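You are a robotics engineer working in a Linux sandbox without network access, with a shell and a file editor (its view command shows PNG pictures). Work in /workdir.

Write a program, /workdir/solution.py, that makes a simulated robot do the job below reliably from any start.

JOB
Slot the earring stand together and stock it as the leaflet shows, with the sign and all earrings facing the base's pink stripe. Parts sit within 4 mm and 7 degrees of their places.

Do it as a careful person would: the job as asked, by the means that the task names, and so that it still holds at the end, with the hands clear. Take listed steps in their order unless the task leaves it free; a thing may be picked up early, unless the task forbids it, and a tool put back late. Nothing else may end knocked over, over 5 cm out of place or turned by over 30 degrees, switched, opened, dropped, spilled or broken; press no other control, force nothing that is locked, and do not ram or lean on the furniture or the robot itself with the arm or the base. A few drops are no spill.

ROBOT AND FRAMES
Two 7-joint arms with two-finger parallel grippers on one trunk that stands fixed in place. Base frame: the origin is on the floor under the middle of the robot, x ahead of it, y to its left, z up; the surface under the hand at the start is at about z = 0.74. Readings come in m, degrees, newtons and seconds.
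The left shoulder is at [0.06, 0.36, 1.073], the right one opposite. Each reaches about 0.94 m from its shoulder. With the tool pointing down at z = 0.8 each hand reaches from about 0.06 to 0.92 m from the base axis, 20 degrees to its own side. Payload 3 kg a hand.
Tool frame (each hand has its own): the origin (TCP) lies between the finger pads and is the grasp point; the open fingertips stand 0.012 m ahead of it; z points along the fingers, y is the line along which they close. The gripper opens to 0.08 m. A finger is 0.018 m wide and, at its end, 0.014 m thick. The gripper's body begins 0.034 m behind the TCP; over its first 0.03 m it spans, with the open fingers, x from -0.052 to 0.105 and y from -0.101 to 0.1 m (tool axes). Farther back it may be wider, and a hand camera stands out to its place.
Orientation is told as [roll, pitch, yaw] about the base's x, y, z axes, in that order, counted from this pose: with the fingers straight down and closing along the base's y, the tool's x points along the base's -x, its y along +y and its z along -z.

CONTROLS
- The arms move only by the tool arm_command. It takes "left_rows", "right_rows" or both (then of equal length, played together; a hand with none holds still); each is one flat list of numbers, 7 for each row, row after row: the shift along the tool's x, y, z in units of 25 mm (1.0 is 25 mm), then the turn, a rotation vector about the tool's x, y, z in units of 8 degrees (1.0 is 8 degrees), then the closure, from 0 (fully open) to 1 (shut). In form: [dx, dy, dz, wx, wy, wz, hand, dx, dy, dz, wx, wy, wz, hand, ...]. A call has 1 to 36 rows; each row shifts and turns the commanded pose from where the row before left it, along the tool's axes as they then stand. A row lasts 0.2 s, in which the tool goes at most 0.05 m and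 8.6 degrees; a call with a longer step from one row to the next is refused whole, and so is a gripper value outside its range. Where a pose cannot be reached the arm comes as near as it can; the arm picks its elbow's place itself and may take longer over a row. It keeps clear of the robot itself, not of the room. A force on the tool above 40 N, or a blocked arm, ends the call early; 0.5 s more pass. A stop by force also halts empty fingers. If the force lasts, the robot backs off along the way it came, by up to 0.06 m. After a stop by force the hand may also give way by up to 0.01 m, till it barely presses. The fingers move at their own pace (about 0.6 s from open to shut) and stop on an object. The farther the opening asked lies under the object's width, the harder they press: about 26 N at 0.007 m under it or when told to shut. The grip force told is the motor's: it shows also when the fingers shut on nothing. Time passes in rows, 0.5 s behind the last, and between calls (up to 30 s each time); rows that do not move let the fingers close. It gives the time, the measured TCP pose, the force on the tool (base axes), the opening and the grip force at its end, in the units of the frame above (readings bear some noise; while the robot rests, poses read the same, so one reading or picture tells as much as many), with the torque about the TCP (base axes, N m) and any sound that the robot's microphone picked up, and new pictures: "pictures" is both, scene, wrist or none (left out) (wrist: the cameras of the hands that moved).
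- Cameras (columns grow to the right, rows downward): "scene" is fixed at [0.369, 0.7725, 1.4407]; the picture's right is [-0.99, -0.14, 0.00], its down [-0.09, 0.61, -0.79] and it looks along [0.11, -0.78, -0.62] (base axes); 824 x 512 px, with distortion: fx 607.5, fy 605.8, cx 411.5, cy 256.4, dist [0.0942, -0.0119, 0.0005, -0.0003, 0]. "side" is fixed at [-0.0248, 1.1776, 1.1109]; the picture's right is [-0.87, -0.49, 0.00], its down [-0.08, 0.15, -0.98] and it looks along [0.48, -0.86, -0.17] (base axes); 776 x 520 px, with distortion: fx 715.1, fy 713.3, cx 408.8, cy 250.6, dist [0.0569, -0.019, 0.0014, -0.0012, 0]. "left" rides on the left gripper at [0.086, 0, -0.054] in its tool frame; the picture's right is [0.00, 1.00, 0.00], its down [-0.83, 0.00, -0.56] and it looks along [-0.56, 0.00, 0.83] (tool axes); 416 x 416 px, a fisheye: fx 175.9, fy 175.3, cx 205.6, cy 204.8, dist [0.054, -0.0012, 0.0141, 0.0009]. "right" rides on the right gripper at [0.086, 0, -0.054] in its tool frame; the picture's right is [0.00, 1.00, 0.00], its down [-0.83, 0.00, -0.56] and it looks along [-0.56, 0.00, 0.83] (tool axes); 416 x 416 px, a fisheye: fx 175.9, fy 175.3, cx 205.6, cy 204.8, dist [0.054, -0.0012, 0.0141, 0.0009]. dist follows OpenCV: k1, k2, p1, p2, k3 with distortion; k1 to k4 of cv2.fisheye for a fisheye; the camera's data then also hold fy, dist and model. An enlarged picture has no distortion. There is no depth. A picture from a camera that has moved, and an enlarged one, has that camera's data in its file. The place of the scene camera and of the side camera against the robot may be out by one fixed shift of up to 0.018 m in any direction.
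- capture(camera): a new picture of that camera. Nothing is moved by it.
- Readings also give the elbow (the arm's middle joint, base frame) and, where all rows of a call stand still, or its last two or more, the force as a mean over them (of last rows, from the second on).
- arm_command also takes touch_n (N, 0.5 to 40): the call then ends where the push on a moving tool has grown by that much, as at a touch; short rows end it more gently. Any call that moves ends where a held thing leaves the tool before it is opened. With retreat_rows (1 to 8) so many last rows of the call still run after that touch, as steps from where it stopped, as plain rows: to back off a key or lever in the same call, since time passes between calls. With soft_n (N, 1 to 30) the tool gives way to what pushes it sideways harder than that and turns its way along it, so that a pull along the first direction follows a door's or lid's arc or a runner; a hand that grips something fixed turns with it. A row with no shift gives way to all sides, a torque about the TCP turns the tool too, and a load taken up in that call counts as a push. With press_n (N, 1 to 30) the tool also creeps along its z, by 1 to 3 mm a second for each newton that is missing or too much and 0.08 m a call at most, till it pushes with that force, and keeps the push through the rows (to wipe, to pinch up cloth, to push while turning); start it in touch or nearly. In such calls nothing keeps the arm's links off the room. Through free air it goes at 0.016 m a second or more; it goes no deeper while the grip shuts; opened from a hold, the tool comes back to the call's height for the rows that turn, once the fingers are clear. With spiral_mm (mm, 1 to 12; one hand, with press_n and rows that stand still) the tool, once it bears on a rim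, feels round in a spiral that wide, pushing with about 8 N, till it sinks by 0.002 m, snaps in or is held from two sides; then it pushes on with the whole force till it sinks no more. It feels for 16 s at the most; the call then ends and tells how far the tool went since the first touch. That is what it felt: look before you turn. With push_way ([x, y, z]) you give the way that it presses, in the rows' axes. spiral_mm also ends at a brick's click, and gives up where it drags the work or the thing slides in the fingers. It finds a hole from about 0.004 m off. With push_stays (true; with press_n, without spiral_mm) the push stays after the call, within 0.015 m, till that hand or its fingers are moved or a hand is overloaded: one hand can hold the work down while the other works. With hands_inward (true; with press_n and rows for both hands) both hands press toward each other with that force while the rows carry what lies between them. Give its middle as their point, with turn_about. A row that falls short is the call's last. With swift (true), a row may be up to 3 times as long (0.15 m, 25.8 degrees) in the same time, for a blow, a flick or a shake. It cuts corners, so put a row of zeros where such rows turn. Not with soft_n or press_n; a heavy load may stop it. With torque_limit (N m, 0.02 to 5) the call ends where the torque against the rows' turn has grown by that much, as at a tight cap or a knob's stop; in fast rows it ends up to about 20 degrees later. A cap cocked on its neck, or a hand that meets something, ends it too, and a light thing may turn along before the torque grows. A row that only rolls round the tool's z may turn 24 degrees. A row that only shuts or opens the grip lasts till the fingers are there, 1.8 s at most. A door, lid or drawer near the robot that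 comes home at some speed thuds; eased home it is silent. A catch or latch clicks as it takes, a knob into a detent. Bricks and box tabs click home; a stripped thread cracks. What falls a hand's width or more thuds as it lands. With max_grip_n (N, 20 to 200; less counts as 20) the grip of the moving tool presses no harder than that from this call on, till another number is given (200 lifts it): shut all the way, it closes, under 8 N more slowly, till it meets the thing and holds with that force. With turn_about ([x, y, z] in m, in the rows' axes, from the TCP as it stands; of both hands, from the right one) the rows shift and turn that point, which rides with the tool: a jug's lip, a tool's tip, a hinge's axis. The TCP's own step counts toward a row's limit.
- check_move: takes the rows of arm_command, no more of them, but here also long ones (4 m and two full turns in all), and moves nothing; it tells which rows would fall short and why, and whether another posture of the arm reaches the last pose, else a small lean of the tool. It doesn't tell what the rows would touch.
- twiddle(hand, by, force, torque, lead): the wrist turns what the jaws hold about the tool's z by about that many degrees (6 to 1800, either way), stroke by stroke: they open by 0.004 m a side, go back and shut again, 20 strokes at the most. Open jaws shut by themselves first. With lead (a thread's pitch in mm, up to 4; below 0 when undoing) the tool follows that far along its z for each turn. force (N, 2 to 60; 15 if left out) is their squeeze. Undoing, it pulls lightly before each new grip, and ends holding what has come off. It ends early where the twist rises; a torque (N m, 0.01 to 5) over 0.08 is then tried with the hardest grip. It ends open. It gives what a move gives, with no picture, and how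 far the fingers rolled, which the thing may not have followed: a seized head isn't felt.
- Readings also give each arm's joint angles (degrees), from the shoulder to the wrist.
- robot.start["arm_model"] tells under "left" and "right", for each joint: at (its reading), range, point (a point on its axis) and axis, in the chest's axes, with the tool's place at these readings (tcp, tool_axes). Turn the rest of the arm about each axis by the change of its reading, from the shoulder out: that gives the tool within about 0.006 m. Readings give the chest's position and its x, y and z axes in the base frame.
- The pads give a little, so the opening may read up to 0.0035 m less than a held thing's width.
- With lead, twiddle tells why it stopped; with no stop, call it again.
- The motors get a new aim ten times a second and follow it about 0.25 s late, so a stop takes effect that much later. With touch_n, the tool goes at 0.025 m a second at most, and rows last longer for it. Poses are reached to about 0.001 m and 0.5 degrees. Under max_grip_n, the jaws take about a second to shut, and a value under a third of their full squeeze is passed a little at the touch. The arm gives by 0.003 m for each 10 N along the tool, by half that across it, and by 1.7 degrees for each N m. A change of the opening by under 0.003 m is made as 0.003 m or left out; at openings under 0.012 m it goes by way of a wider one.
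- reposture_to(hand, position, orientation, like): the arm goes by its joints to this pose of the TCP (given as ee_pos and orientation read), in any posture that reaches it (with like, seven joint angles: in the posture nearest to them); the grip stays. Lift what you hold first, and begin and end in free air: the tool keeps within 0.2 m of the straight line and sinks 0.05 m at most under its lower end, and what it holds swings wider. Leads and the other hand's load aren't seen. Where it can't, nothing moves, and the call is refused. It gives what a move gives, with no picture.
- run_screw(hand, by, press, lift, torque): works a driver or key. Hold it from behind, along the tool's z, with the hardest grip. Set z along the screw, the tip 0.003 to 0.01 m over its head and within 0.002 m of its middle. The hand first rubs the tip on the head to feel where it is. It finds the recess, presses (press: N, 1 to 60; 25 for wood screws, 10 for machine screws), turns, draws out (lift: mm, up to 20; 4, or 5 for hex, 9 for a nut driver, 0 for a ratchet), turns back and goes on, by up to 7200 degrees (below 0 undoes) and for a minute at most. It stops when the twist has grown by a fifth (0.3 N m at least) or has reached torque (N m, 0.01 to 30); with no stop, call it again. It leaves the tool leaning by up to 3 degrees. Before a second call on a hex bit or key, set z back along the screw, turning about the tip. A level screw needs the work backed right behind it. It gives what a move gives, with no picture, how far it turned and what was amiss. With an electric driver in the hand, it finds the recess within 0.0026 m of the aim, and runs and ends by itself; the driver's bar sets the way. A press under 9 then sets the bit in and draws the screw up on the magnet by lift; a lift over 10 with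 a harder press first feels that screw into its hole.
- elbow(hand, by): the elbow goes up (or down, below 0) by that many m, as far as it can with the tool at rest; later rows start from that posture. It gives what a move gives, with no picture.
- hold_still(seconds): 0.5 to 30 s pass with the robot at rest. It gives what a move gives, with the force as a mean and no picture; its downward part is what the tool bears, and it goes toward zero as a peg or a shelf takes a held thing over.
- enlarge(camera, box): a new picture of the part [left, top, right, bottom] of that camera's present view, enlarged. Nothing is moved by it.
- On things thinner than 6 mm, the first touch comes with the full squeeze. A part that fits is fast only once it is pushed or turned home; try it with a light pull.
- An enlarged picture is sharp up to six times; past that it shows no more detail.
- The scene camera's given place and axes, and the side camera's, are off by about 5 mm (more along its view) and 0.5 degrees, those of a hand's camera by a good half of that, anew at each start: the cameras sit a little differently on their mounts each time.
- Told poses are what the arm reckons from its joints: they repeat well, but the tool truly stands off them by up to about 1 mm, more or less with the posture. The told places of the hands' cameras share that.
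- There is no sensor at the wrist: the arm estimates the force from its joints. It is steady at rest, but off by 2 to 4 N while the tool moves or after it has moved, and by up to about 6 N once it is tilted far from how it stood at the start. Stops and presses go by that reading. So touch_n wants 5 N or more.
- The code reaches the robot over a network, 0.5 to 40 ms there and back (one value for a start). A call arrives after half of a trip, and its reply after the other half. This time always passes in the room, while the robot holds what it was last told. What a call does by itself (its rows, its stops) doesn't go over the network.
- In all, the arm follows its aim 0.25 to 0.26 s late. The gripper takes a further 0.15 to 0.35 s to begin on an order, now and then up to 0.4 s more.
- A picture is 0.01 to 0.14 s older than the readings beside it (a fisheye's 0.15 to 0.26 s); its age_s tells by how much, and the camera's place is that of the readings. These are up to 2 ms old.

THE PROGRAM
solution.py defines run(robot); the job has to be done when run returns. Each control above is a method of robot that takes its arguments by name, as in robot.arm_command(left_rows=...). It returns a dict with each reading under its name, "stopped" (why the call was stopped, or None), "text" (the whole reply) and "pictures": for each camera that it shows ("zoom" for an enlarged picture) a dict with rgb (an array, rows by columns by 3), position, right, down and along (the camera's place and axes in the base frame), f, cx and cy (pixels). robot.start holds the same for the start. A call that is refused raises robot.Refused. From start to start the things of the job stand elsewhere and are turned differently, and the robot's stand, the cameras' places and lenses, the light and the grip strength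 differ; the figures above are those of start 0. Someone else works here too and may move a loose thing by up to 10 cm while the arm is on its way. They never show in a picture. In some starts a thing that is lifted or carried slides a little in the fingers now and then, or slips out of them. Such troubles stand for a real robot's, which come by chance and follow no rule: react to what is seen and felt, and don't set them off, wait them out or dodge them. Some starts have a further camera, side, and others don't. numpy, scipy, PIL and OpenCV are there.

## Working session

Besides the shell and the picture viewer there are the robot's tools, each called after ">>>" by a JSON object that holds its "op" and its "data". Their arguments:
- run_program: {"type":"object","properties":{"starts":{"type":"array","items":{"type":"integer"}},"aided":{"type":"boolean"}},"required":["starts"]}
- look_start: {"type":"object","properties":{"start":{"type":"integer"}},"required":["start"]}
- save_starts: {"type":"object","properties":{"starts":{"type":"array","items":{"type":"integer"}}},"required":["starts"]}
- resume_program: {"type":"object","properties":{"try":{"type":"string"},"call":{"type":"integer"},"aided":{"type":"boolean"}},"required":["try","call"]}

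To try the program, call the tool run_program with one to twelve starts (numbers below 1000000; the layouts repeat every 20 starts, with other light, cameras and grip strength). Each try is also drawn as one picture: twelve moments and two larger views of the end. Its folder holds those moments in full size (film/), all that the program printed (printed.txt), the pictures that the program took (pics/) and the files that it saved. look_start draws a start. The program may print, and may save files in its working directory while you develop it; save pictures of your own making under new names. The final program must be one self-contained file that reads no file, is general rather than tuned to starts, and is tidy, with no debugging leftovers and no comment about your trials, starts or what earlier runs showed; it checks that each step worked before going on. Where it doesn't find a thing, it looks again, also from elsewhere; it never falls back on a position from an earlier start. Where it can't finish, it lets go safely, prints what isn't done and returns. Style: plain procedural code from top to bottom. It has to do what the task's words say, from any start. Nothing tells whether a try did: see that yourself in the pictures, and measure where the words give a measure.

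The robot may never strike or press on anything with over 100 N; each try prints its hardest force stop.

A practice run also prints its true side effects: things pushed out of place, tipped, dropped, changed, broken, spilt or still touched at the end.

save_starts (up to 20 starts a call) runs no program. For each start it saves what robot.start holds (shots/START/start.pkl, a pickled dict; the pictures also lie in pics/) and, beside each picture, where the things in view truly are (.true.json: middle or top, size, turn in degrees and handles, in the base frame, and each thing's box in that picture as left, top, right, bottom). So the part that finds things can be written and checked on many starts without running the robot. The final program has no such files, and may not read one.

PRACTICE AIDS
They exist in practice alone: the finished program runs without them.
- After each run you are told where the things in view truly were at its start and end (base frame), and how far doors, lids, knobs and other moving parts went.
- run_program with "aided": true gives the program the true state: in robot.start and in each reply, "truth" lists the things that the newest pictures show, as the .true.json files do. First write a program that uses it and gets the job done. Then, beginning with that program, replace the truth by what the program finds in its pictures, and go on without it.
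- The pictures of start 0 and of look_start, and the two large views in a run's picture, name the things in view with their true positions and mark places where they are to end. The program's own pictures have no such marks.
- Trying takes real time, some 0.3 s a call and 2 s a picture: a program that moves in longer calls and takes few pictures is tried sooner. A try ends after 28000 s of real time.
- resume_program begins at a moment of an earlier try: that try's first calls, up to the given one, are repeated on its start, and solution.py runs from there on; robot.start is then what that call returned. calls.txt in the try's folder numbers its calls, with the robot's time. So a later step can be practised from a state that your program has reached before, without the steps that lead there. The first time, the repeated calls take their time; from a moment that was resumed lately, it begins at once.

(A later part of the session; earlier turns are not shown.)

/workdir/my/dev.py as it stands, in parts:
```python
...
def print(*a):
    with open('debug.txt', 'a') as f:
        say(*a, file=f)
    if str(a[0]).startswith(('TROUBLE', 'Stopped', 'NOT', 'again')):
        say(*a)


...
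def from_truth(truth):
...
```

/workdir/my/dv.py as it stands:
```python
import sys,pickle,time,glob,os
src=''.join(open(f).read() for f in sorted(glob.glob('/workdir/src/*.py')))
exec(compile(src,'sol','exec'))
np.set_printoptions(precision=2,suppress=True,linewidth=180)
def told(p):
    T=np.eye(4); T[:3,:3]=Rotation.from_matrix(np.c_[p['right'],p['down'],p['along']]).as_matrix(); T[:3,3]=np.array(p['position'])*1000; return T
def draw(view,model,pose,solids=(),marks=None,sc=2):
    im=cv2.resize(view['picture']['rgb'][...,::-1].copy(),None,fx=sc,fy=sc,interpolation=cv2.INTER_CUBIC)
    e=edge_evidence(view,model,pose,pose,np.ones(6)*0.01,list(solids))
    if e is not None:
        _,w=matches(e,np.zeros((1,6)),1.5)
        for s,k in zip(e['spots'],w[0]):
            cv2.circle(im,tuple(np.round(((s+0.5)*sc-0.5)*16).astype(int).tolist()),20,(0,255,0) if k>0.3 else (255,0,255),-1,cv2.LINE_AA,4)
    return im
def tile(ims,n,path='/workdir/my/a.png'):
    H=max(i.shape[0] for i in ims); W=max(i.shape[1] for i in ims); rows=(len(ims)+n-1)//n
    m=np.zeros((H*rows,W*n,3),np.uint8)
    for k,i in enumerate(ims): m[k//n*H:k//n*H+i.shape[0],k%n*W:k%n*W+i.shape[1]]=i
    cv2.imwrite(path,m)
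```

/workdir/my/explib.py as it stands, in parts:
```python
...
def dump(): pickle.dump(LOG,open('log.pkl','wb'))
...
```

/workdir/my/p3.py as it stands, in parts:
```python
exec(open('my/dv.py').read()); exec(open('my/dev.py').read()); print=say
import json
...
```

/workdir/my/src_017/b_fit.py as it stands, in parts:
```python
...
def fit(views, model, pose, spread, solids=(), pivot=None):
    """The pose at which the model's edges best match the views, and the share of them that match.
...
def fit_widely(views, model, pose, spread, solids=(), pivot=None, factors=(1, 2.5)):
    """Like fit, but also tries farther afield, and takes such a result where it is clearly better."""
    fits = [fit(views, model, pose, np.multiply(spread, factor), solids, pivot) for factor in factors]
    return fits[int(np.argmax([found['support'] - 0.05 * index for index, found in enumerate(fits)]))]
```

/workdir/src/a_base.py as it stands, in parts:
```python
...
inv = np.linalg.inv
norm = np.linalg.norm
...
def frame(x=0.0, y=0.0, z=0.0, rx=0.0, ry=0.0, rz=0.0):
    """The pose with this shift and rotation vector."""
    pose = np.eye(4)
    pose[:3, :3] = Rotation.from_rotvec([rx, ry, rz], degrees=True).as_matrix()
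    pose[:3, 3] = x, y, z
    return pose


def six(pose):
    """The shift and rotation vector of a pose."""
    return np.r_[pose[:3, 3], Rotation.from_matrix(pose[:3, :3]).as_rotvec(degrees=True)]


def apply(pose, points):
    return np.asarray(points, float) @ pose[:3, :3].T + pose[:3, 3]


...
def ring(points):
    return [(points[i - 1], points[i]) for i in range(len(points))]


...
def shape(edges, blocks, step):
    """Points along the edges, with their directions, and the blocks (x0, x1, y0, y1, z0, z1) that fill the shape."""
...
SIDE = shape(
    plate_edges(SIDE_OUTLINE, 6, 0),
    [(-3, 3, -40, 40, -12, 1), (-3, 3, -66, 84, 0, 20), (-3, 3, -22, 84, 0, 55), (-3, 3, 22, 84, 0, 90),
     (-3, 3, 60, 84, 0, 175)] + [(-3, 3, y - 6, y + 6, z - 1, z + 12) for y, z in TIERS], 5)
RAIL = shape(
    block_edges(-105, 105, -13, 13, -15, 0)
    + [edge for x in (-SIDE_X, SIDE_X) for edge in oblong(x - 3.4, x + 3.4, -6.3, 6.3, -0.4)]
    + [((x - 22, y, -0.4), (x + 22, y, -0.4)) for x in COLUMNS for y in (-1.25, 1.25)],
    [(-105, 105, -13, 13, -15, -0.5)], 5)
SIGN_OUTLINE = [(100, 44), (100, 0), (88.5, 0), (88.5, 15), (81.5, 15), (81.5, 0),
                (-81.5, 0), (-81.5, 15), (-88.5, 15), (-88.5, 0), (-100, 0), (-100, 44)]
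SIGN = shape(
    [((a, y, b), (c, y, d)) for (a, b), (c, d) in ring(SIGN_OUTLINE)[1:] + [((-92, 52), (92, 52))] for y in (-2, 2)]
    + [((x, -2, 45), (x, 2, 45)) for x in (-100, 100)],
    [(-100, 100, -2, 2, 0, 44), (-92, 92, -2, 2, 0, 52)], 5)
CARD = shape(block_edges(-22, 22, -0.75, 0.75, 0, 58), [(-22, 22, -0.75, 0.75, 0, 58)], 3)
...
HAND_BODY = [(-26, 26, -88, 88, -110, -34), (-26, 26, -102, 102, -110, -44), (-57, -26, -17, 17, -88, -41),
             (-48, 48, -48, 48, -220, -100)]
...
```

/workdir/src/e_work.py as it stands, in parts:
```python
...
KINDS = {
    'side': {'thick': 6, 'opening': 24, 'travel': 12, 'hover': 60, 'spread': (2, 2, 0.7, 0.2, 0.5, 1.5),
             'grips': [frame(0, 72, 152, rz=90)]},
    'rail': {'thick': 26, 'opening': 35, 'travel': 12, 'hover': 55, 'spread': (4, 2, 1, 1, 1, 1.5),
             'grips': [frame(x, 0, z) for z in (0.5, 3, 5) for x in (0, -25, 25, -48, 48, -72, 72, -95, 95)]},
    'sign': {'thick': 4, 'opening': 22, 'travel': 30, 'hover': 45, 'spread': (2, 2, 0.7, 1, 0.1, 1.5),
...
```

```bash
cd /workdir; for s in 92 93 85 94; do echo == $s; grep -E "^T |SHORT|STOP|PLAN|INJECT|MISS|settled|down" runs/019_start$s/debug.txt | sed 's/  */ /g' | cut -c1-200 | tail -14; done; cat > my/h0.py <<'E'
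exec(open('my/dv.py').read())
D=[(f[-16:-9],d) for f in sorted(glob.glob('runs/%s_*/hunt.pkl'%sys.argv[1])) for d in pickle.load(open(f,'rb'))]
ims=[]
for k,(n,d) in enumerate(D):
    im=d['views'][1]['picture']['rgb'][...,::-1].copy()
    im=cv2.resize(im,(312,312),interpolation=cv2.INTER_AREA)
    cv2.putText(im,'%d %s %s'%(k,n,d['kind']),(4,14),0,0.5,(0,255,255),1); ims.append(im)
tile(ims,5)
print(D[0][1]['truth'][1])
E
python3 my/h0.py 019
```

```text
== 92
down True [-0.88 0.57 4.92 -0.03 0.03 -0. ] [-0.7, -2.2, 2.0] 118.4
MISS
settled [ 0.68 0.16 14.12 0.05 -0.16 -0.07]
STOP right stopped in row 6 (right hand): the force on the tool changed by as much as was asked; the [713.57 38.04 911.3 0.31 -9.4 6.17] 126.3 5.8999999999999995
down True [0.26 0.87 4.36 0.24 0.13 0.18] [-0.3, 0.2, 1.7] 126.3
MISS
settled [-0.07 0.64 14.66 0.08 -0.07 0.21]
down False [-0.03 0.69 4.79 -0.02 -0.07 0.21] [-1.5, 0.0, 8.8] 137.8
MISS
settled [-0.07 -0.85 14.15 -0.01 0.12 0.2 ]
STOP right stopped in row 5 (right hand): the force on the tool changed by as much as was asked; the [713.58 38.87 917.31 0.36 -8.4 6.28] 149.1 5.8999999999999995
down True [-0.49 -0.24 11.82 -0.21 0.22 0.22] [1.0, -0.1, -1.0] 149.1
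MISS
T the side does not go in
== 93
PLAN {3: 14, 4: 8, 5: 12, 6: 12}
PLAN right side 0.56 [ 0. 72. 152. 0. -0. 90.] 84.2
settled [ 1.17 0.35 13.99 0.12 -0.29 -0.25]
STOP right stopped in row 4 (right hand): the force on the tool changed by as much as was asked; the [434.73 -2.02 923.35 -0.09 -0.39 86.2 ] 117.0 5.8999999999999995
down True [ 0.84 0.73 11.49 0.12 -0.29 -0.25] [0.3, 1.7, -0.8] 117.0
MISS
settled [-0.04 -0.34 14.84 -0.06 -0.1 -0.24]
down False [ 0.03 0.17 1.44 -0.06 -0.1 -0.24] [-0.3, -0.3, 3.1] 126.2
PLAN right side 0.63 [ 0. 72. 152. 0. -0. 90.] 128.2
settled [ 0.3 0.2 14.28 0.19 -0.17 0.07]
down False [ 0.28 0.49 0.48 0.19 -0.17 0.07] [0.1, 1.3, 0.3] 157.7
PLAN left rail 0.63 [ 0. 0. 0.5 0. -0. 0. ] 160.2
STOP left stopped in row 9 (left hand): the force on the tool changed by as much as was asked; the c [628.3 207.53 775.16 2.04 -1.93 -73.58] 180.0 35.3
T the fingers met something
== 85
PLAN {1: 10, 2: 11, 3: 12, 6: 5}
PLAN right side 1.06 [ 0. 72. 151.74 9.42 -9.42 89.64] 84.7
INJECT side 1 [ 697.81 -82.79 1002.58 0.17 -12.7 0.61]
STOP right the held thing left the tool [ 697.81 -82.79 1002.58 0.17 -12.7 0.61] 102.3 0.0
T the side slipped out of the fingers
SHORT right [ 787.31 -42.89 1021.28 -0.15 -1.46 20.39] [ 804.19 -36.54 1026. 0. -0. 23.49] [18.0, 59.8, 16.2, 33.9, -14.6, 86.1, 6.7]
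== 94
PLAN right side 0.59 [ 0. 72. 152. 0. -0. 90.] 110.1
INJECT side 2 [ 623.3 -320.08 1002.25 -0.6 0.09 2.1 ]
STOP right the held thing left the tool [ 623.3 -320.08 1002.25 -0.6 0.09 2.1 ] 124.5 0.0
T the side slipped out of the fingers
PLAN left rail 0.52 [ 0. 0. 0.5 0. -0. 0. ] 133.0
INJECT rail 3 [486.35 -3.16 859.3 0.25 0.39 -93. ]
STOP left the held thing left the tool [486.35 -3.16 859.3 0.25 0.39 -93. ] 158.3 0.0
T the rail slipped out of the fingers
PLAN left rail 1.47 [ 0. 0. 4.61 0. 12. 0. ] 168.1
INJECT rail 4 [529.33 -6.69 925.75 9.25 8.93 -92.65]
STOP left the held thing left the tool [529.33 -6.69 925.75 9.25 8.93 -92.65] 188.4 0.0
T the rail slipped out of the fingers
PLAN left rail 0.88 [ 0. 0. 2.11 0. -12. 0. ] 197.1
T the stand is not where it was
{'name': 'stepped side', 'centre': [0.496, -0.003, 0.842], 'size': [0.006, 0.15, 0.187], 'yaw': -89.0, 'tilt': 0, 'foot_top_z': [0.748, 0.935]}
```

View /workdir/my/a.png

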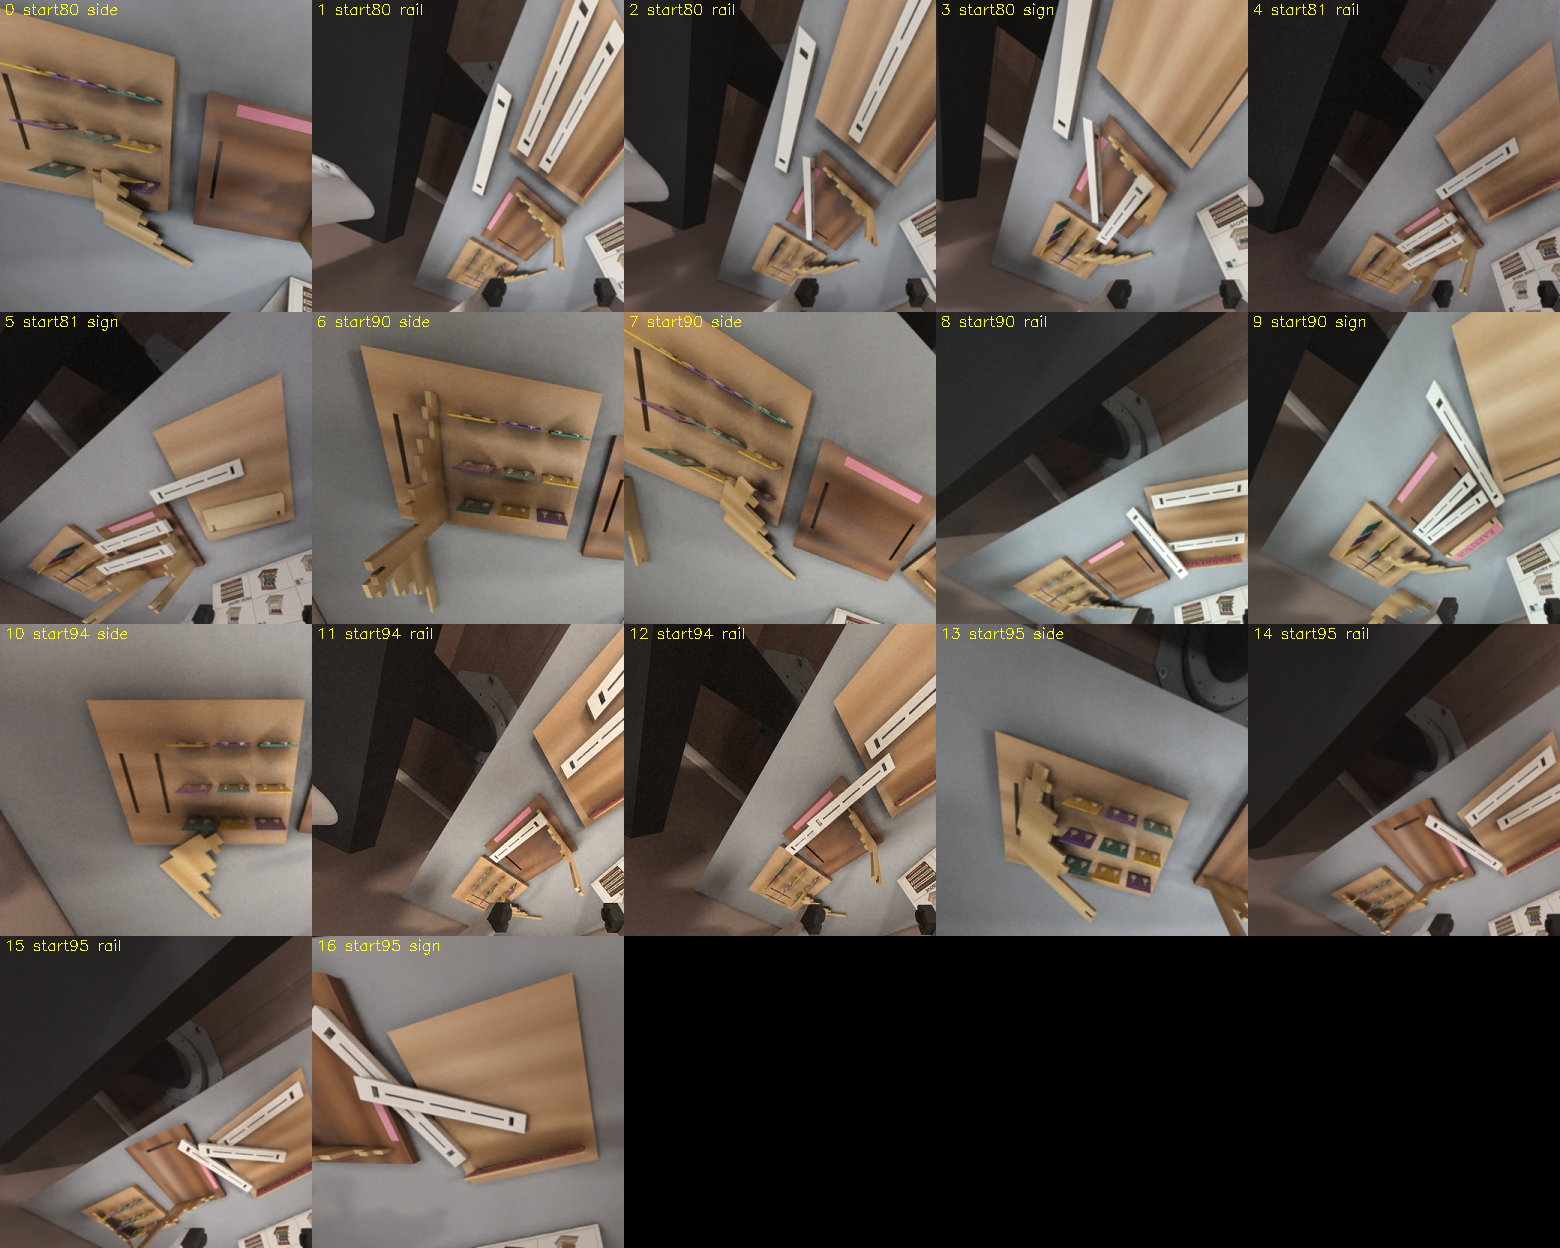

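```bash
cd /workdir; cat > my/h1.py <<'E'
exec(open('my/dv.py').read())
D=[(f[-16:-9],d) for f in sorted(glob.glob('runs/%s_*/hunt.pkl'%sys.argv[1])) for d in pickle.load(open(f,'rb'))]
for k in (0,1,4,8,14,16):
    for v in D[k][1]['views']:
        p=v['picture']; print(k,{a:np.round(p[a],2).tolist() for a in ('f','cx','cy','along','position')},p['rgb'].shape,D[k][1]['point'])
E
python3 my/h1.py 019; grep -A3 -B12 "PLAN left rail" runs/019_start93/debug.txt | tail -8 | cut -c1-150; grep "rail?" runs/019_start93/debug.txt; grep own runs/019_start92/debug.txt; grep -E "take|gap" runs/019_start92/debug.txt
```

```text
0 {'f': 136.0, 'cx': 124.1, 'cy': 291.5, 'along': [0.55, 0.12, -0.82], 'position': [0.59, -0.24, 1.08]} (416, 416, 3) [ 561.65 -249.37 1002.06]
0 {'f': 262.3, 'cx': 298.4, 'cy': 347.3, 'along': [0.55, 0.12, -0.82], 'position': [0.43, -0.18, 1.08]} (416, 416, 3) [ 561.65 -249.37 1002.06]
0 {'f': 167.3, 'cx': 57.0, 'cy': 358.6, 'along': [0.55, 0.12, -0.83], 'position': [0.48, -0.37, 1.08]} (416, 416, 3) [ 561.65 -249.37 1002.06]
1 {'f': 97.0, 'cx': 207.8, 'cy': 207.8, 'along': [0.39, -0.41, -0.83], 'position': [0.47, -0.07, 1.08]} (416, 416, 3) [449.02 -49.14 921.73]
1 {'f': 150.5, 'cx': 322.6, 'cy': 322.6, 'along': [0.39, -0.41, -0.83], 'position': [0.45, 0.1, 1.08]} (416, 416, 3) [449.02 -49.14 921.73]
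1 {'f': 150.4, 'cx': 93.3, 'cy': 322.4, 'along': [0.39, -0.41, -0.83], 'position': [0.3, -0.04, 1.08]} (416, 416, 3) [449.02 -49.14 921.73]
4 {'f': 97.0, 'cx': 207.8, 'cy': 207.8, 'along': [0.46, -0.32, -0.83], 'position': [0.5, 0.05, 1.08]} (416, 416, 3) [477.11  63.9  988.58]
4 {'f': 153.6, 'cx': 329.2, 'cy': 329.2, 'along': [0.46, -0.32, -0.83], 'position': [0.45, 0.21, 1.08]} (416, 416, 3) [477.11  63.9  988.58]
4 {'f': 150.9, 'cx': 92.2, 'cy': 323.5, 'along': [0.45, -0.33, -0.83], 'position': [0.33, 0.05, 1.08]} (416, 416, 3) [477.11  63.9  988.58]
8 {'f': 97.0, 'cx': 207.8, 'cy': 207.8, 'along': [0.53, -0.2, -0.83], 'position': [0.47, 0.2, 1.08]} (416, 416, 3) [442.72 214.99 833.82]
8 {'f': 161.7, 'cx': 346.6, 'cy': 346.6, 'along': [0.52, -0.2, -0.83], 'position': [0.38, 0.35, 1.08]} (416, 416, 3) [442.72 214.99 833.82]
8 {'f': 253.2, 'cx': 134.6, 'cy': 352.2, 'along': [0.53, -0.19, -0.83], 'position': [0.3, 0.16, 1.08]} (416, 416, 3) [442.72 214.99 833.82]
14 {'f': 97.0, 'cx': 207.8, 'cy': 207.8, 'along': [0.51, -0.23, -0.83], 'position': [0.46, 0.18, 1.08]} (416, 416, 3) [437.7  190.37 861.41]
14 {'f': 159.1, 'cx': 340.9, 'cy': 340.9, 'along': [0.51, -0.23, -0.83], 'position': [0.38, 0.33, 1.08]} (416, 416, 3) [437.7  190.37 861.41]
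14 {'f': 239.0, 'cx': 134.7, 'cy': 353.5, 'along': [0.52, -0.23, -0.83], 'position': [0.3, 0.14, 1.08]} (416, 416, 3) [437.7  190.37 861.41]
16 {'f': 215.2, 'cx': 222.3, 'cy': 383.0, 'along': [0.56, -0.03, -0.83], 'position': [0.56, 0.33, 1.08]} (416, 416, 3) [ 528.88  333.5  1016.08]
16 {'f': 254.9, 'cx': 347.1, 'cy': 364.5, 'along': [0.56, -0.03, -0.83], 'position': [0.42, 0.44, 1.08]} (416, 416, 3) [ 528.88  333.5  1016.08]
16 {'f': 258.1, 'cx': 94.8, 'cy': 344.7, 'along': [0.56, -0.03, -0.83], 'position': [0.41, 0.24, 1.08]} (416, 416, 3) [ 528.88  333.5  1016.08]
  32 stand 0.82 [ 0.18 -0.11 -0.31  0.06 -0.04 -0.  ]
   settle 4 [ 0.31  0.24 -0.01  0.17 -0.19 -0.07] [ 0.31  0.17 -0.22] [15.4, 27.1, 18.9, 104.8, -11.2, 49.6, -46.9] [0.3, 1.0, -0.4]
settled [ 0.3   0.2  14.28  0.19 -0.17  0.07]
down False [ 0.28  0.49  0.48  0.19 -0.17  0.07] [0.1, 1.3, 0.3] 157.7
PLAN left rail 0.63 [ 0.   0.   0.5  0.  -0.   0. ] 160.2
  33 take 0.96 [ 0.7  -1.28  0.56 -0.07 -0.12 -0.02]
STOP left stopped in row 9 (left hand): the force on the tool changed by as much as was asked; the c [628.3  207.53 775.16   2.04  -1.93 -73.58] 180.0
T the fingers met something
  14 rail? 0.98 0.89 [468.5  154.92 765.09 -67.51]
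  15 rail? 1.00 0.86 [554.   217.28 768.36 -79.47]
  16 rail? 1.00 0.86 [553.91 217.19 768.53 -79.51]
  17 rail? 0.99 0.82 [628.   208.85 768.48 -73.74]
  18 rail? 0.99 0.81 [628.02 208.83 768.47 -73.69]
  19 rail? 0.99 0.81 [627.72 208.67 768.63 -73.78]
  20 rail? 1.00 0.78 [555.81 217.68 766.23 -80.57]
  21 rail? 1.00 0.54 [550.81 233.97 768.57 -79.54]
  22 rail? 1.00 0.45 [627.8  213.72 767.44 -72.26]
  23 rail? 0.98 0.33 [467.6  155.33 768.86 -65.77]
  26 own 0.85 0.69 [ 4.18 -0.25 -4.48 -0.27 -1.89  0.25]
down True [-0.29  0.64  4.38  0.19 -0.04 -0.06] [-1.6, -1.2, 1.6] 108.1
  28 own 0.86 0.72 [-0.22 -0.16  0.01 -0.07 -0.27  0.09]
down False [-0.15  0.81  4.6   0.17 -0.17  0.13] [-1.5, -2.8, 8.5] 113.1
  30 own 0.88 0.68 [ 0.02 -0.03 -0.2  -0.01 -0.2   0.03]
down True [-0.88  0.57  4.92 -0.03  0.03 -0.  ] [-0.7, -2.2, 2.0] 118.4
  32 own 0.87 0.72 [-0.14 -0.06  0.06 -0.01 -0.27  0.02]
down True [0.26 0.87 4.36 0.24 0.13 0.18] [-0.3, 0.2, 1.7] 126.3
  34 own 0.89 0.65 [ 0.06  0.01 -0.31 -0.   -0.33  0.01]
down False [-0.03  0.69  4.79 -0.02 -0.07  0.21] [-1.5, 0.0, 8.8] 137.8
  36 own 0.90 0.67 [ 0.17 -0.04 -0.34  0.01 -0.21  0.01]
down True [-0.49 -0.24 11.82 -0.21  0.22  0.22] [1.0, -0.1, -1.0] 149.1
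  25 take 0.71 [-1.59  0.01 -0.43  0.13  0.02  0.18]
gap 5.8999999999999995 [-0.15 -0.56 -0.27  0.19  0.2  -0.07] [-0.4, -0.1, 1.0]
```

```bash
cd /workdir; cat > my/o1.py <<'E'
exec(open('my/dv.py').read())
ims=[]
for r,i in (('019_start92',26),('017_start77',64),('017_start70',26),('019_start93',26)):
    l=pickle.load(open('runs/%s/log.pkl'%r,'rb'))[i] if os.path.exists('runs/%s/log.pkl'%r) else None
    if l is None: print('no log',r); continue
    v=l['views'][0]
    M=SIGN if '77' in r else SIDE
    for pose in (l['prior'],l['pose']):
        im=draw(v,M,pose,sc=1.7); cv2.putText(im,r+' %d'%i,(4,14),0,0.5,(0,255,255),1); ims.append(im)
tile(ims,2)
E
python3 my/o1.py; ls runs/019_start92/pics | tail -22 | head -8; grep -n "" runs/019_start92/calls.txt | sed -n 68,84p
```

```text
no log 019_start92
no log 019_start93
101_zoom.json
101_zoom.png
109_zoom.json
109_zoom.png
110_zoom.json
110_zoom.png
116_zoom.json
116_zoom.png
68:68 81.0 s arm_command
69:69 82.0 s elbow
70:70 82.7 s arm_command
71:71 83.7 s hold_still
72:72 83.7 s enlarge
73:73 85.3 s arm_command
74:74 87.6 s arm_command
75:75 88.6 s hold_still
76:76 88.6 s enlarge
77:77 90.4 s arm_command
78:78 93.6 s arm_command
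79:79 94.9 s arm_command
80:80 96.0 s arm_command
81:81 97.1 s arm_command
82:82 100.9 s arm_command
83:83 101.9 s hold_still
84:84 101.9 s enlarge
```

View /workdir/my/a.png

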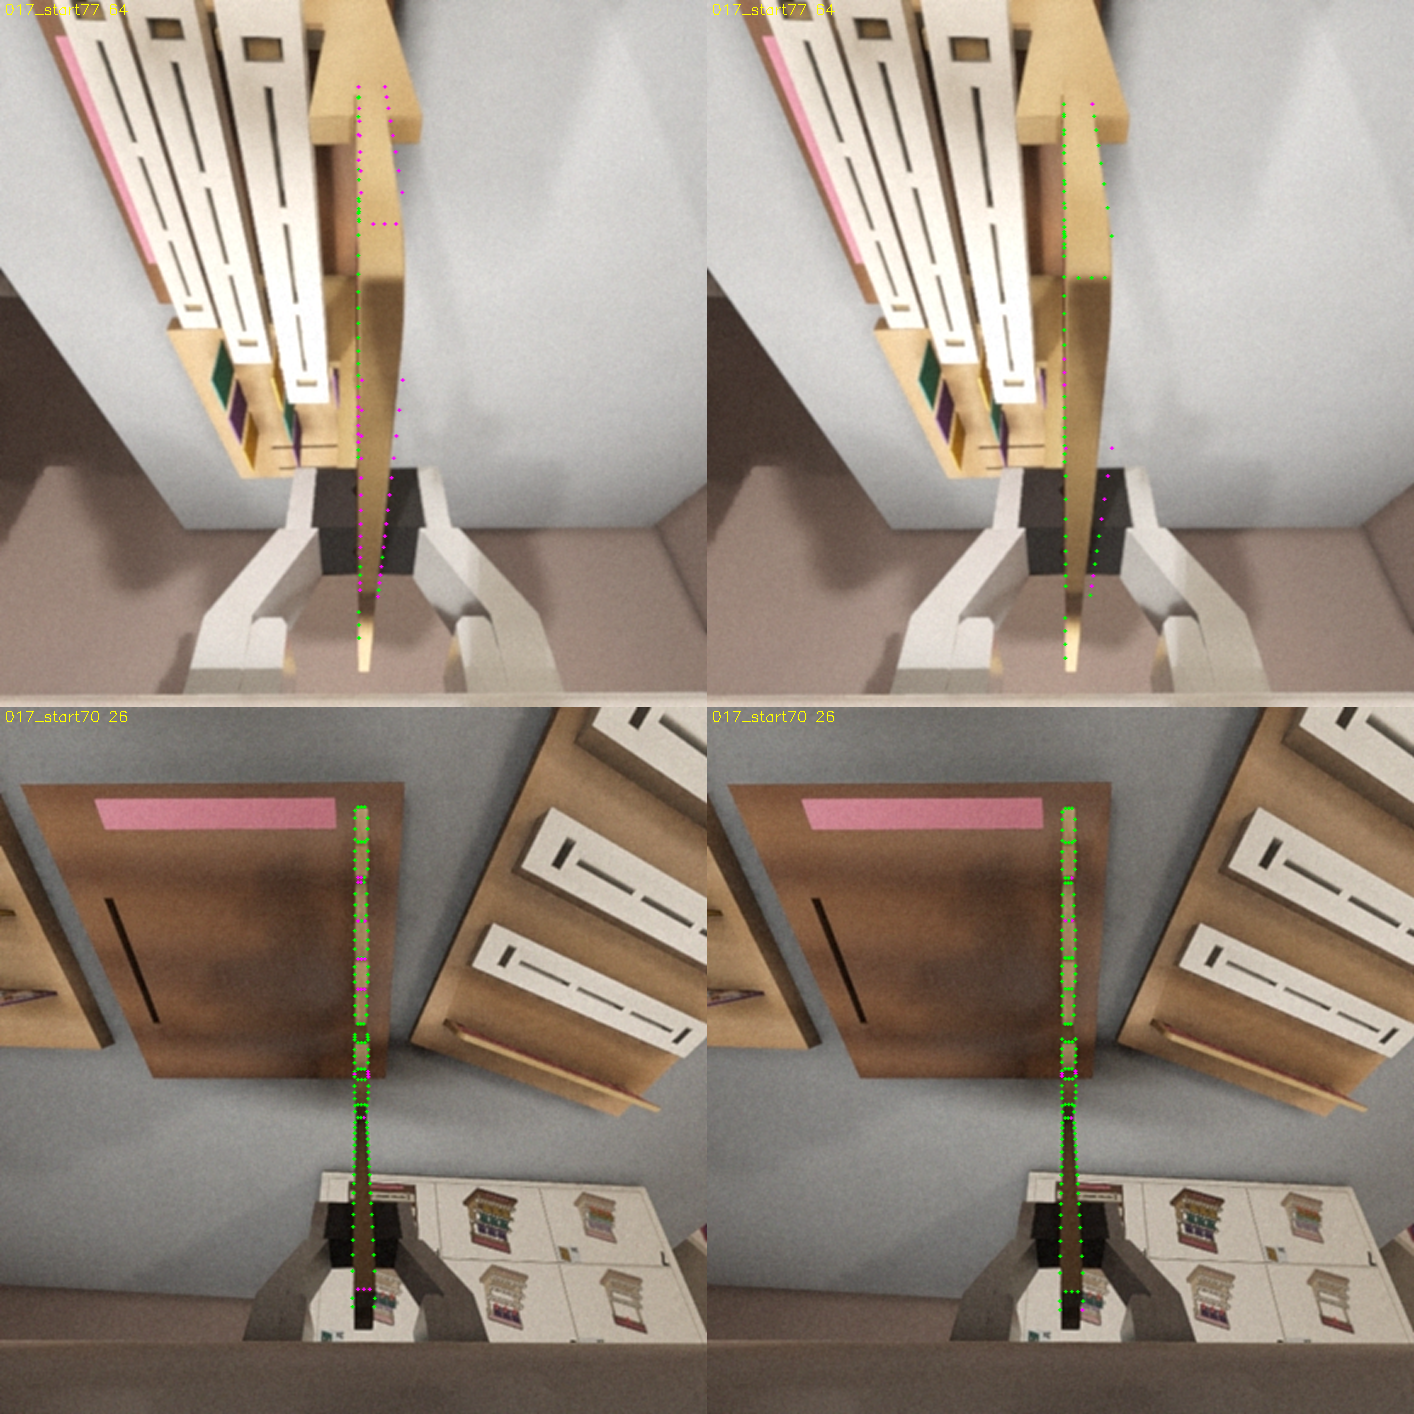

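```bash
cd /workdir; cat > my/o2.py <<'E'
exec(open('my/dv.py').read()); exec(open('my/dev.py').read()); print=say
rows=[]
for f in sorted(glob.glob('runs/017_*/log.pkl')+glob.glob('runs/016_*/log.pkl')):
    L=pickle.load(open(f,'rb')); kind=None
    for i,l in enumerate(L):
        if l['tag']=='take':
            n=len(l['model']['points']); kind={len(m['points']):k for k,m in (('side',SIDE),('rail',RAIL),('sign',SIGN),('card',CARD))}.get(n)
            if kind is None: kind='sign' if abs(l['model']['points'][:,0]).max()>90 else '?'
        if l['tag'].startswith('own') and l['truth']:
            th=[t for t in from_truth(l['truth']) if t['kind']==kind]
            mid={'side':(0,9,81.5),'rail':(0,0,-7.5),'sign':(0,0,26),'card':(0,0,29)}[kind]
            c=apply(l['prior'],mid)
            cs=[apply(t['pose'],mid) for t in th]
            if not cs: continue
            t=min(cs,key=lambda p:norm(p-c))
            if norm(t-c)>30: continue
            v=l['views'][0]
            rows.append({'run':f[5:16],'i':i,'kind':kind,'view':v,'prior':l['prior'],'old':l['pose'],'true':t,'mid':mid})
pickle.dump(rows,open('my/own.pkl','wb')); print(len(rows),[(k,sum(r['kind']==k for r in rows)) for k in KINDS])
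E
python3 my/o2.py
cat > my/o3.py <<'E'
exec(open('my/dv.py').read())
rows=pickle.load(open('my/own.pkl','rb'))
SIGN2=shape([((a, y, b), (c, y, d)) for (a, b), (c, d) in ring(SIGN_OUTLINE)[1:] + [((-92, 52), (92, 52))] for y in (-2, 2)],SIGN['solids'][0][1],5)
for kind in sys.argv[1:]:
  for r in rows:
    if r['kind']!=kind: continue
    v=dict(r['view']); hold=inv(v['tool'])@r['prior']
    v['solids']=[(v['tool'],v['solids'][0][1][len(HAND_BODY):])]
    pivot = v['tool'] @ frame(ry=np.degrees(np.arctan2(-hold[0, 2], -hold[2, 2])))
    model={'side':SIDE,'sign':SIGN2,'rail':RAIL,'card':CARD}[kind]
    out=[]
    if kind=='rail':
        f=fit_widely([v],model,r['prior'],(0.7,0.4,2,0.1,0.8,0.1),pivot=pivot,factors=[(1,1,k,1,1,1) for k in (1,2.5,6)]); out.append(f)
    else:
        a=fit([v], model, r['prior'], (0, 0.4, 0, 0.1, 0, 0.1), pivot=pivot)
        f=fit_widely([v],model,a['pose'],(0.3,0.2,2,0.1,0.2,0.1),pivot=pivot,factors=[(1,1,k,1,1,1) for k in (1,2.5,6)]); out.append(f)
        if kind!='sign':
            ends = abs(model['ways'] @ hold[1, :3]) > 0.9
            m2 = {**model, 'points': model['points'][ends].repeat(3, 0), 'ways': model['ways'][ends].repeat(3, 0)}
            f=fit_widely([v],m2,a['pose'],(0.3,0,2,0,0.2,0),pivot=pivot,factors=[(1,1,k,1,1,1) for k in (1,2.5,6)]); out.append(f)
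    e=lambda p:apply(p,r['mid'])[2]-r['true'][2]
    print(r['run'],r['i'],kind,'prior %.1f old %.1f |'%(e(r['prior']),e(r['old'])),' | '.join('%.1f (%.2f) x%.1f t%.1f'%(e(f['pose']),f['support'],*six(inv(pivot)@f['pose']@inv(r['prior'])@pivot)[[0,4]]) for f in out))
E
python3 my/o3.py side sign
```

```text
385 [('side', 58), ('rail', 68), ('sign', 21), ('card', 238)]
016_start43 27 side prior 0.4 old -0.1 | -0.3 (0.87) x-0.3 t0.0 | -0.3 (0.90) x-0.3 t0.1
016_start43 28 side prior 0.1 old 0.1 | -0.2 (0.73) x-0.2 t0.1 | -0.4 (0.73) x-0.3 t0.2
016_start43 34 side prior 0.6 old 0.3 | 0.0 (0.75) x-0.2 t0.0 | -0.1 (0.71) x-0.1 t0.2
016_start43 35 side prior -0.0 old -0.0 | -0.3 (0.70) x-0.2 t0.1 | -0.4 (0.80) x-0.4 t0.1
016_start44 27 side prior 0.4 old -0.1 | 0.1 (0.85) x-0.6 t-0.1 | 0.0 (0.91) x-0.8 t-0.1
016_start44 28 side prior 0.5 old 0.4 | 0.3 (0.69) x-0.0 t0.0 | 0.4 (0.62) x0.1 t-0.0
016_start44 34 side prior 0.2 old -0.3 | -0.1 (0.85) x-0.5 t-0.1 | -0.2 (0.92) x-0.7 t-0.1
016_start44 35 side prior 0.4 old 0.4 | 0.2 (0.82) x-0.1 t0.1 | 0.2 (0.87) x0.0 t0.1
016_start47 27 side prior 0.5 old 0.4 | 0.4 (0.75) x-0.7 t-0.3 | 0.4 (0.68) x-0.8 t-0.2
016_start47 28 side prior -0.6 old -0.6 | -0.6 (0.78) x-0.0 t0.0 | -0.6 (0.77) x-0.0 t0.0
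016_start47 34 side prior 0.5 old 0.0 | -0.0 (0.77) x-0.4 t-0.2 | 0.0 (0.77) x-0.5 t-0.2
016_start47 35 side prior 0.2 old 0.2 | 0.2 (0.77) x-0.0 t0.0 | 0.2 (0.69) x-0.0 t-0.0
016_start51 27 side prior 0.1 old 0.2 | 0.2 (0.73) x-0.1 t-0.0 | 0.2 (0.64) x-0.1 t-0.1
016_start51 28 side prior 0.6 old 0.6 | 0.6 (0.77) x0.2 t-0.1 | 0.6 (0.72) x0.3 t-0.1
016_start51 34 side prior -0.4 old 0.0 | -0.3 (0.69) x-0.1 t-0.1 | -0.3 (0.60) x0.0 t-0.1
016_start51 35 side prior 0.5 old 0.3 | 0.3 (0.75) x-0.0 t-0.1 | 0.3 (0.68) x-0.1 t-0.1
016_start54 27 side prior 0.5 old 0.2 | -0.1 (0.75) x-0.0 t-0.1 | -0.1 (0.67) x0.1 t-0.1
016_start54 28 side prior -0.2 old -0.4 | -0.5 (0.78) x-0.3 t0.0 | -0.5 (0.73) x-0.3 t0.0
016_start54 34 side prior -0.2 old -0.7 | -0.9 (0.73) x0.1 t-0.0 | -0.9 (0.67) x0.2 t-0.1
016_start54 35 side prior -0.0 old -0.1 | -0.2 (0.75) x-0.2 t0.1 | -0.2 (0.68) x-0.3 t0.1
016_start55 27 side prior -0.2 old -0.0 | -0.0 (0.87) x0.1 t-0.0 | 0.2 (0.94) x0.5 t-0.1
016_start55 28 side prior 0.1 old 0.5 | 0.1 (0.85) x-0.1 t0.1 | 0.1 (0.95) x-0.2 t0.2
016_start55 34 side prior 0.1 old 0.7 | -0.0 (0.86) x-0.3 t0.2 | -0.1 (0.94) x-0.4 t0.3
016_start55 35 side prior 0.3 old 0.1 | -0.1 (0.70) x-0.2 t0.0 | -0.2 (0.66) x-0.3 t0.1
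016_start56 27 side prior -0.2 old 0.1 | 0.1 (0.71) x-0.2 t-0.0 | -0.3 (0.57) x-0.2 t-0.4
016_start56 28 side prior -0.1 old -0.4 | -0.2 (0.73) x0.1 t-0.1 | -0.3 (0.64) x0.4 t-0.2
016_start56 34 side prior -0.3 old 0.1 | 0.0 (0.70) x-0.3 t0.1 | 0.0 (0.55) x-0.4 t0.1
016_start56 35 side prior 0.6 old -0.3 | -0.4 (0.66) x0.0 t-0.0 | -0.3 (0.61) x0.2 t-0.1
016_start56 37 side prior -0.7 old -0.2 | -0.3 (0.64) x-0.5 t0.0 | -0.3 (0.52) x-0.9 t0.1
016_start56 38 side prior -0.2 old -1.2 | -1.2 (0.62) x0.1 t0.0 | -2.5 (0.33) x0.2 t-0.3
016_start56 40 side prior -0.6 old -0.4 | -0.6 (0.61) x-0.4 t-0.0 | -0.6 (0.48) x-0.6 t0.0
016_start56 41 side prior 0.5 old -0.4 | -0.4 (0.62) x0.1 t0.0 | -0.2 (0.56) x0.5 t-0.2
016_start58 27 side prior 0.5 old -0.4 | -0.5 (0.74) x-0.2 t-0.1 | -0.5 (0.65) x-0.2 t-0.1
016_start58 28 side prior -0.8 old -1.4 | -1.4 (0.67) x-0.0 t0.1 | -0.7 (0.63) x0.2 t-0.0
016_start58 30 side prior -1.0 old -1.1 | -1.2 (0.73) x0.2 t0.2 | -1.1 (0.64) x0.2 t0.2
016_start58 36 side prior 0.5 old 0.0 | -0.5 (0.73) x-0.1 t-0.1 | -0.5 (0.63) x0.1 t-0.2
016_start58 37 side prior 0.3 old -0.7 | -0.5 (0.71) x-0.5 t-0.2 | -0.6 (0.62) x-0.4 t-0.4
016_start58 39 side prior -0.0 old -0.5 | -0.7 (0.74) x0.2 t0.1 | -0.6 (0.66) x0.3 t0.1
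016_start58 40 side prior 20.6 old 19.9 | -1.1 (0.78) x-0.2 t-0.2 | -1.3 (0.73) x-0.0 t-0.3
016_start58 42 side prior 0.4 old -0.7 | -0.5 (0.72) x-0.1 t0.0 | -0.7 (0.63) x-0.5 t0.1
016_start58 43 side prior -0.6 old -1.2 | -1.8 (0.75) x-0.1 t-0.2 | -1.9 (0.63) x-0.0 t-0.2
017_start61 26 side prior -0.3 old 0.1 | -0.2 (0.73) x-0.1 t-0.0 | -0.1 (0.66) x-0.1 t-0.1
017_start61 31 side prior -0.3 old 0.0 | -0.1 (0.72) x-0.3 t0.0 | -0.1 (0.65) x-0.5 t0.1
017_start63 26 side prior -0.6 old 0.2 | -0.1 (0.81) x-0.3 t0.0 | 0.7 (0.91) x0.3 t-0.2
017_start63 31 side prior -1.3 old -0.4 | -0.5 (0.76) x-0.1 t0.0 | -0.5 (0.81) x-0.2 t0.0
017_start66 26 side prior -0.7 old -0.4 | -0.6 (0.73) x-0.2 t0.0 | -0.6 (0.63) x-0.3 t0.1
017_start66 31 side prior -0.1 old 0.2 | 0.1 (0.83) x-0.0 t0.1 | 0.1 (0.78) x-0.0 t0.1
017_start68 26 side prior -0.4 old -0.1 | -0.2 (0.77) x-0.0 t-0.1 | -0.2 (0.69) x0.1 t-0.2
017_start68 28 side prior -0.6 old -0.6 | -0.7 (0.75) x0.1 t0.0 | -0.7 (0.67) x0.2 t-0.0
017_start68 33 side prior -0.4 old -0.2 | -0.2 (0.77) x0.1 t-0.1 | -0.2 (0.72) x0.3 t-0.2
017_start69 26 side prior -0.7 old -0.1 | -0.3 (0.71) x-0.3 t-0.0 | -0.3 (0.63) x-0.4 t-0.0
017_start69 31 side prior -1.0 old -0.5 | -0.5 (0.72) x-0.3 t-0.0 | -0.5 (0.64) x-0.5 t0.0
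017_start70 26 side prior -0.2 old 0.5 | -0.0 (0.70) x-0.1 t-0.1 | 0.0 (0.63) x0.1 t-0.2
017_start70 31 side prior -0.9 old -1.5 | -0.4 (0.70) x0.0 t-0.1 | -0.4 (0.64) x0.1 t-0.1
017_start72 26 side prior -0.3 old -0.3 | 0.0 (0.67) x0.1 t-0.1 | 0.0 (0.59) x0.3 t-0.2
017_start72 31 side prior -0.0 old 0.5 | 0.1 (0.65) x0.1 t-0.2 | 0.1 (0.56) x0.2 t-0.2
017_start77 26 side prior 0.3 old 0.3 | 0.3 (0.79) x0.1 t-0.0 | 0.2 (0.72) x0.2 t-0.1
017_start77 31 side prior 0.0 old -0.3 | -0.1 (0.74) x-0.1 t-0.1 | -0.0 (0.68) x0.0 t-0.1
016_start43 70 sign prior 0.1 old 0.2 | 0.3 (0.82) x0.0 t-0.0
016_start43 71 sign prior 0.4 old 0.4 | 2.2 (0.84) x-0.0 t-0.1
016_start44 62 sign prior 0.5 old 0.4 | -0.1 (0.86) x0.0 t0.0
016_start44 63 sign prior -0.5 old -0.5 | 0.8 (0.84) x-0.0 t-0.0
016_start47 62 sign prior 0.2 old 0.5 | 1.4 (0.87) x-0.0 t0.0
016_start47 63 sign prior 0.3 old 0.2 | 1.0 (0.86) x-0.0 t0.0
016_start54 62 sign prior 1.3 old 1.2 | 0.5 (0.89) x0.0 t0.0
016_start54 63 sign prior 0.4 old 0.4 | -0.4 (0.92) x0.0 t0.0
016_start55 62 sign prior 0.2 old 0.2 | -0.7 (0.53) x0.0 t-0.0
016_start55 63 sign prior -0.0 old -0.0 | -0.0 (0.72) x-0.0 t-0.0
016_start56 68 sign prior -0.0 old -0.1 | 0.1 (0.66) x0.2 t0.0
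016_start56 69 sign prior -0.5 old -0.9 | -0.6 (0.62) x-0.0 t0.0
017_start61 65 sign prior 0.6 old 2.0 | 1.4 (0.86) x0.0 t-0.0
017_start63 51 sign prior -0.7 old -0.7 | 1.2 (0.80) x0.0 t0.0
017_start66 51 sign prior 0.4 old -0.0 | 2.7 (0.86) x-0.0 t0.0
017_start68 90 sign prior -0.1 old 1.5 | 1.5 (0.82) x-0.0 t-0.0
017_start69 51 sign prior 1.0 old 0.8 | 1.7 (0.81) x-0.0 t-0.0
017_start70 51 sign prior 0.3 old 1.2 | -0.4 (0.86) x0.0 t-0.0
017_start72 67 sign prior -5.4 old -4.4 | -3.9 (0.87) x0.0 t-0.0
017_start72 69 sign prior -3.8 old -2.8 | -0.9 (0.91) x0.0 t0.0
017_start77 64 sign prior 0.6 old 7.9 | 0.8 (0.77) x-0.2 t-0.1
```

```bash
cd /workdir; python3 my/o3.py card rail > my/o3.txt; python3 - <<'E'
import re,numpy as np
R={'card':[],'rail':[]}
for l in open('/workdir/my/o3.txt'):
    k=l.split()[2]; v=[float(x) for x in re.findall(r'-?\d+\.\d+',l)]
    R[k].append((l,v))
c=np.array([v for l,v in R['card']]); print('card prior/old/full/ends z rms',c[:,[0,1,2,6]].std(0),'mean',c[:,[0,1,2,6]].mean(0),'max',abs(c[:,[0,1,2,6]]).max(0), 'xstd',c[:,[4,8]].std(0),'support min',c[:,[3,7]].min(0))
for l,v in R['card']:
    if max(abs(v[2]),abs(v[6]))>1.8: print(l.strip())
c=np.array([v for l,v in R['rail']]); print('rail',c[:,:3].std(0),abs(c[:,:3]).max(0))
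for l,v in R['rail']:
    if abs(v[2])>1.3 or abs(v[0])>1.5: print(l.strip())
E
```

```text
card prior/old/full/ends z rms [0.94507194 0.56929424 0.85834906 1.31336641] mean [ 0.25336134 -0.14915966 -0.01302521 -0.36848739] max [ 6.4  5.2  6.5 10.8] xstd [0.15670241 0.28978684] support min [0.2  0.45]
016_start43 110 card prior 3.8 old 3.3 | 2.5 (0.62) x0.0 t0.0 | -1.1 (0.82) x-0.0 t-0.2
016_start43 113 card prior -0.2 old -0.9 | -0.9 (0.53) x-0.1 t-0.0 | -8.2 (0.77) x0.0 t-0.1
016_start43 140 card prior 0.0 old -0.4 | -0.7 (0.45) x0.1 t0.0 | -2.7 (0.50) x0.0 t-0.0
016_start44 81 card prior -0.3 old -0.3 | -0.8 (0.62) x0.2 t-0.0 | -10.8 (0.85) x0.1 t-0.0
016_start44 84 card prior 0.4 old 0.5 | -0.1 (0.60) x0.1 t-0.1 | -10.1 (0.85) x-0.2 t-0.1
016_start44 117 card prior 0.4 old 0.1 | -0.5 (0.46) x0.1 t-0.1 | -7.8 (0.78) x-0.1 t0.1
016_start44 138 card prior 0.4 old -0.3 | -0.3 (0.45) x0.1 t-0.1 | -4.4 (0.77) x0.3 t-0.0
016_start47 70 card prior 4.5 old 5.2 | 4.3 (0.47) x0.1 t-0.0 | -0.6 (0.83) x0.1 t-0.2
016_start56 76 card prior -0.3 old -0.3 | -0.2 (0.55) x0.0 t0.1 | -1.9 (0.73) x-0.3 t-0.3
017_start61 82 card prior 6.4 old 0.1 | 6.5 (0.20) x0.0 t0.0 | 0.1 (0.83) x0.1 t-0.4
017_start61 106 card prior 4.3 old -0.6 | 5.0 (0.32) x0.0 t0.0 | -0.6 (0.91) x0.6 t0.4
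017_start72 116 card prior 5.1 old -0.9 | 2.2 (0.53) x0.1 t0.0 | 2.2 (0.46) x0.1 t0.0
017_start72 122 card prior 5.5 old 0.6 | 4.6 (0.35) x0.1 t0.0 | 0.6 (0.88) x0.7 t0.5
rail [0.86874806 0.77038614 0.36577169] [3.1 2.8 1.2]
016_start43 49 rail prior 2.1 old 1.9 | 0.2 (0.56) x0.0 t-0.2
016_start43 52 rail prior 3.1 old 2.8 | 0.4 (0.76) x-0.1 t-0.2
016_start43 54 rail prior 2.8 old 2.5 | 0.1 (0.80) x-0.1 t-0.3
017_start61 36 rail prior 2.3 old 0.9 | 0.8 (0.90) x0.1 t0.0
017_start68 85 rail prior -1.7 old 0.8 | 0.8 (0.82) x0.2 t-1.5
017_start69 36 rail prior 2.9 old 0.6 | 0.5 (0.89) x-0.1 t-0.1
```

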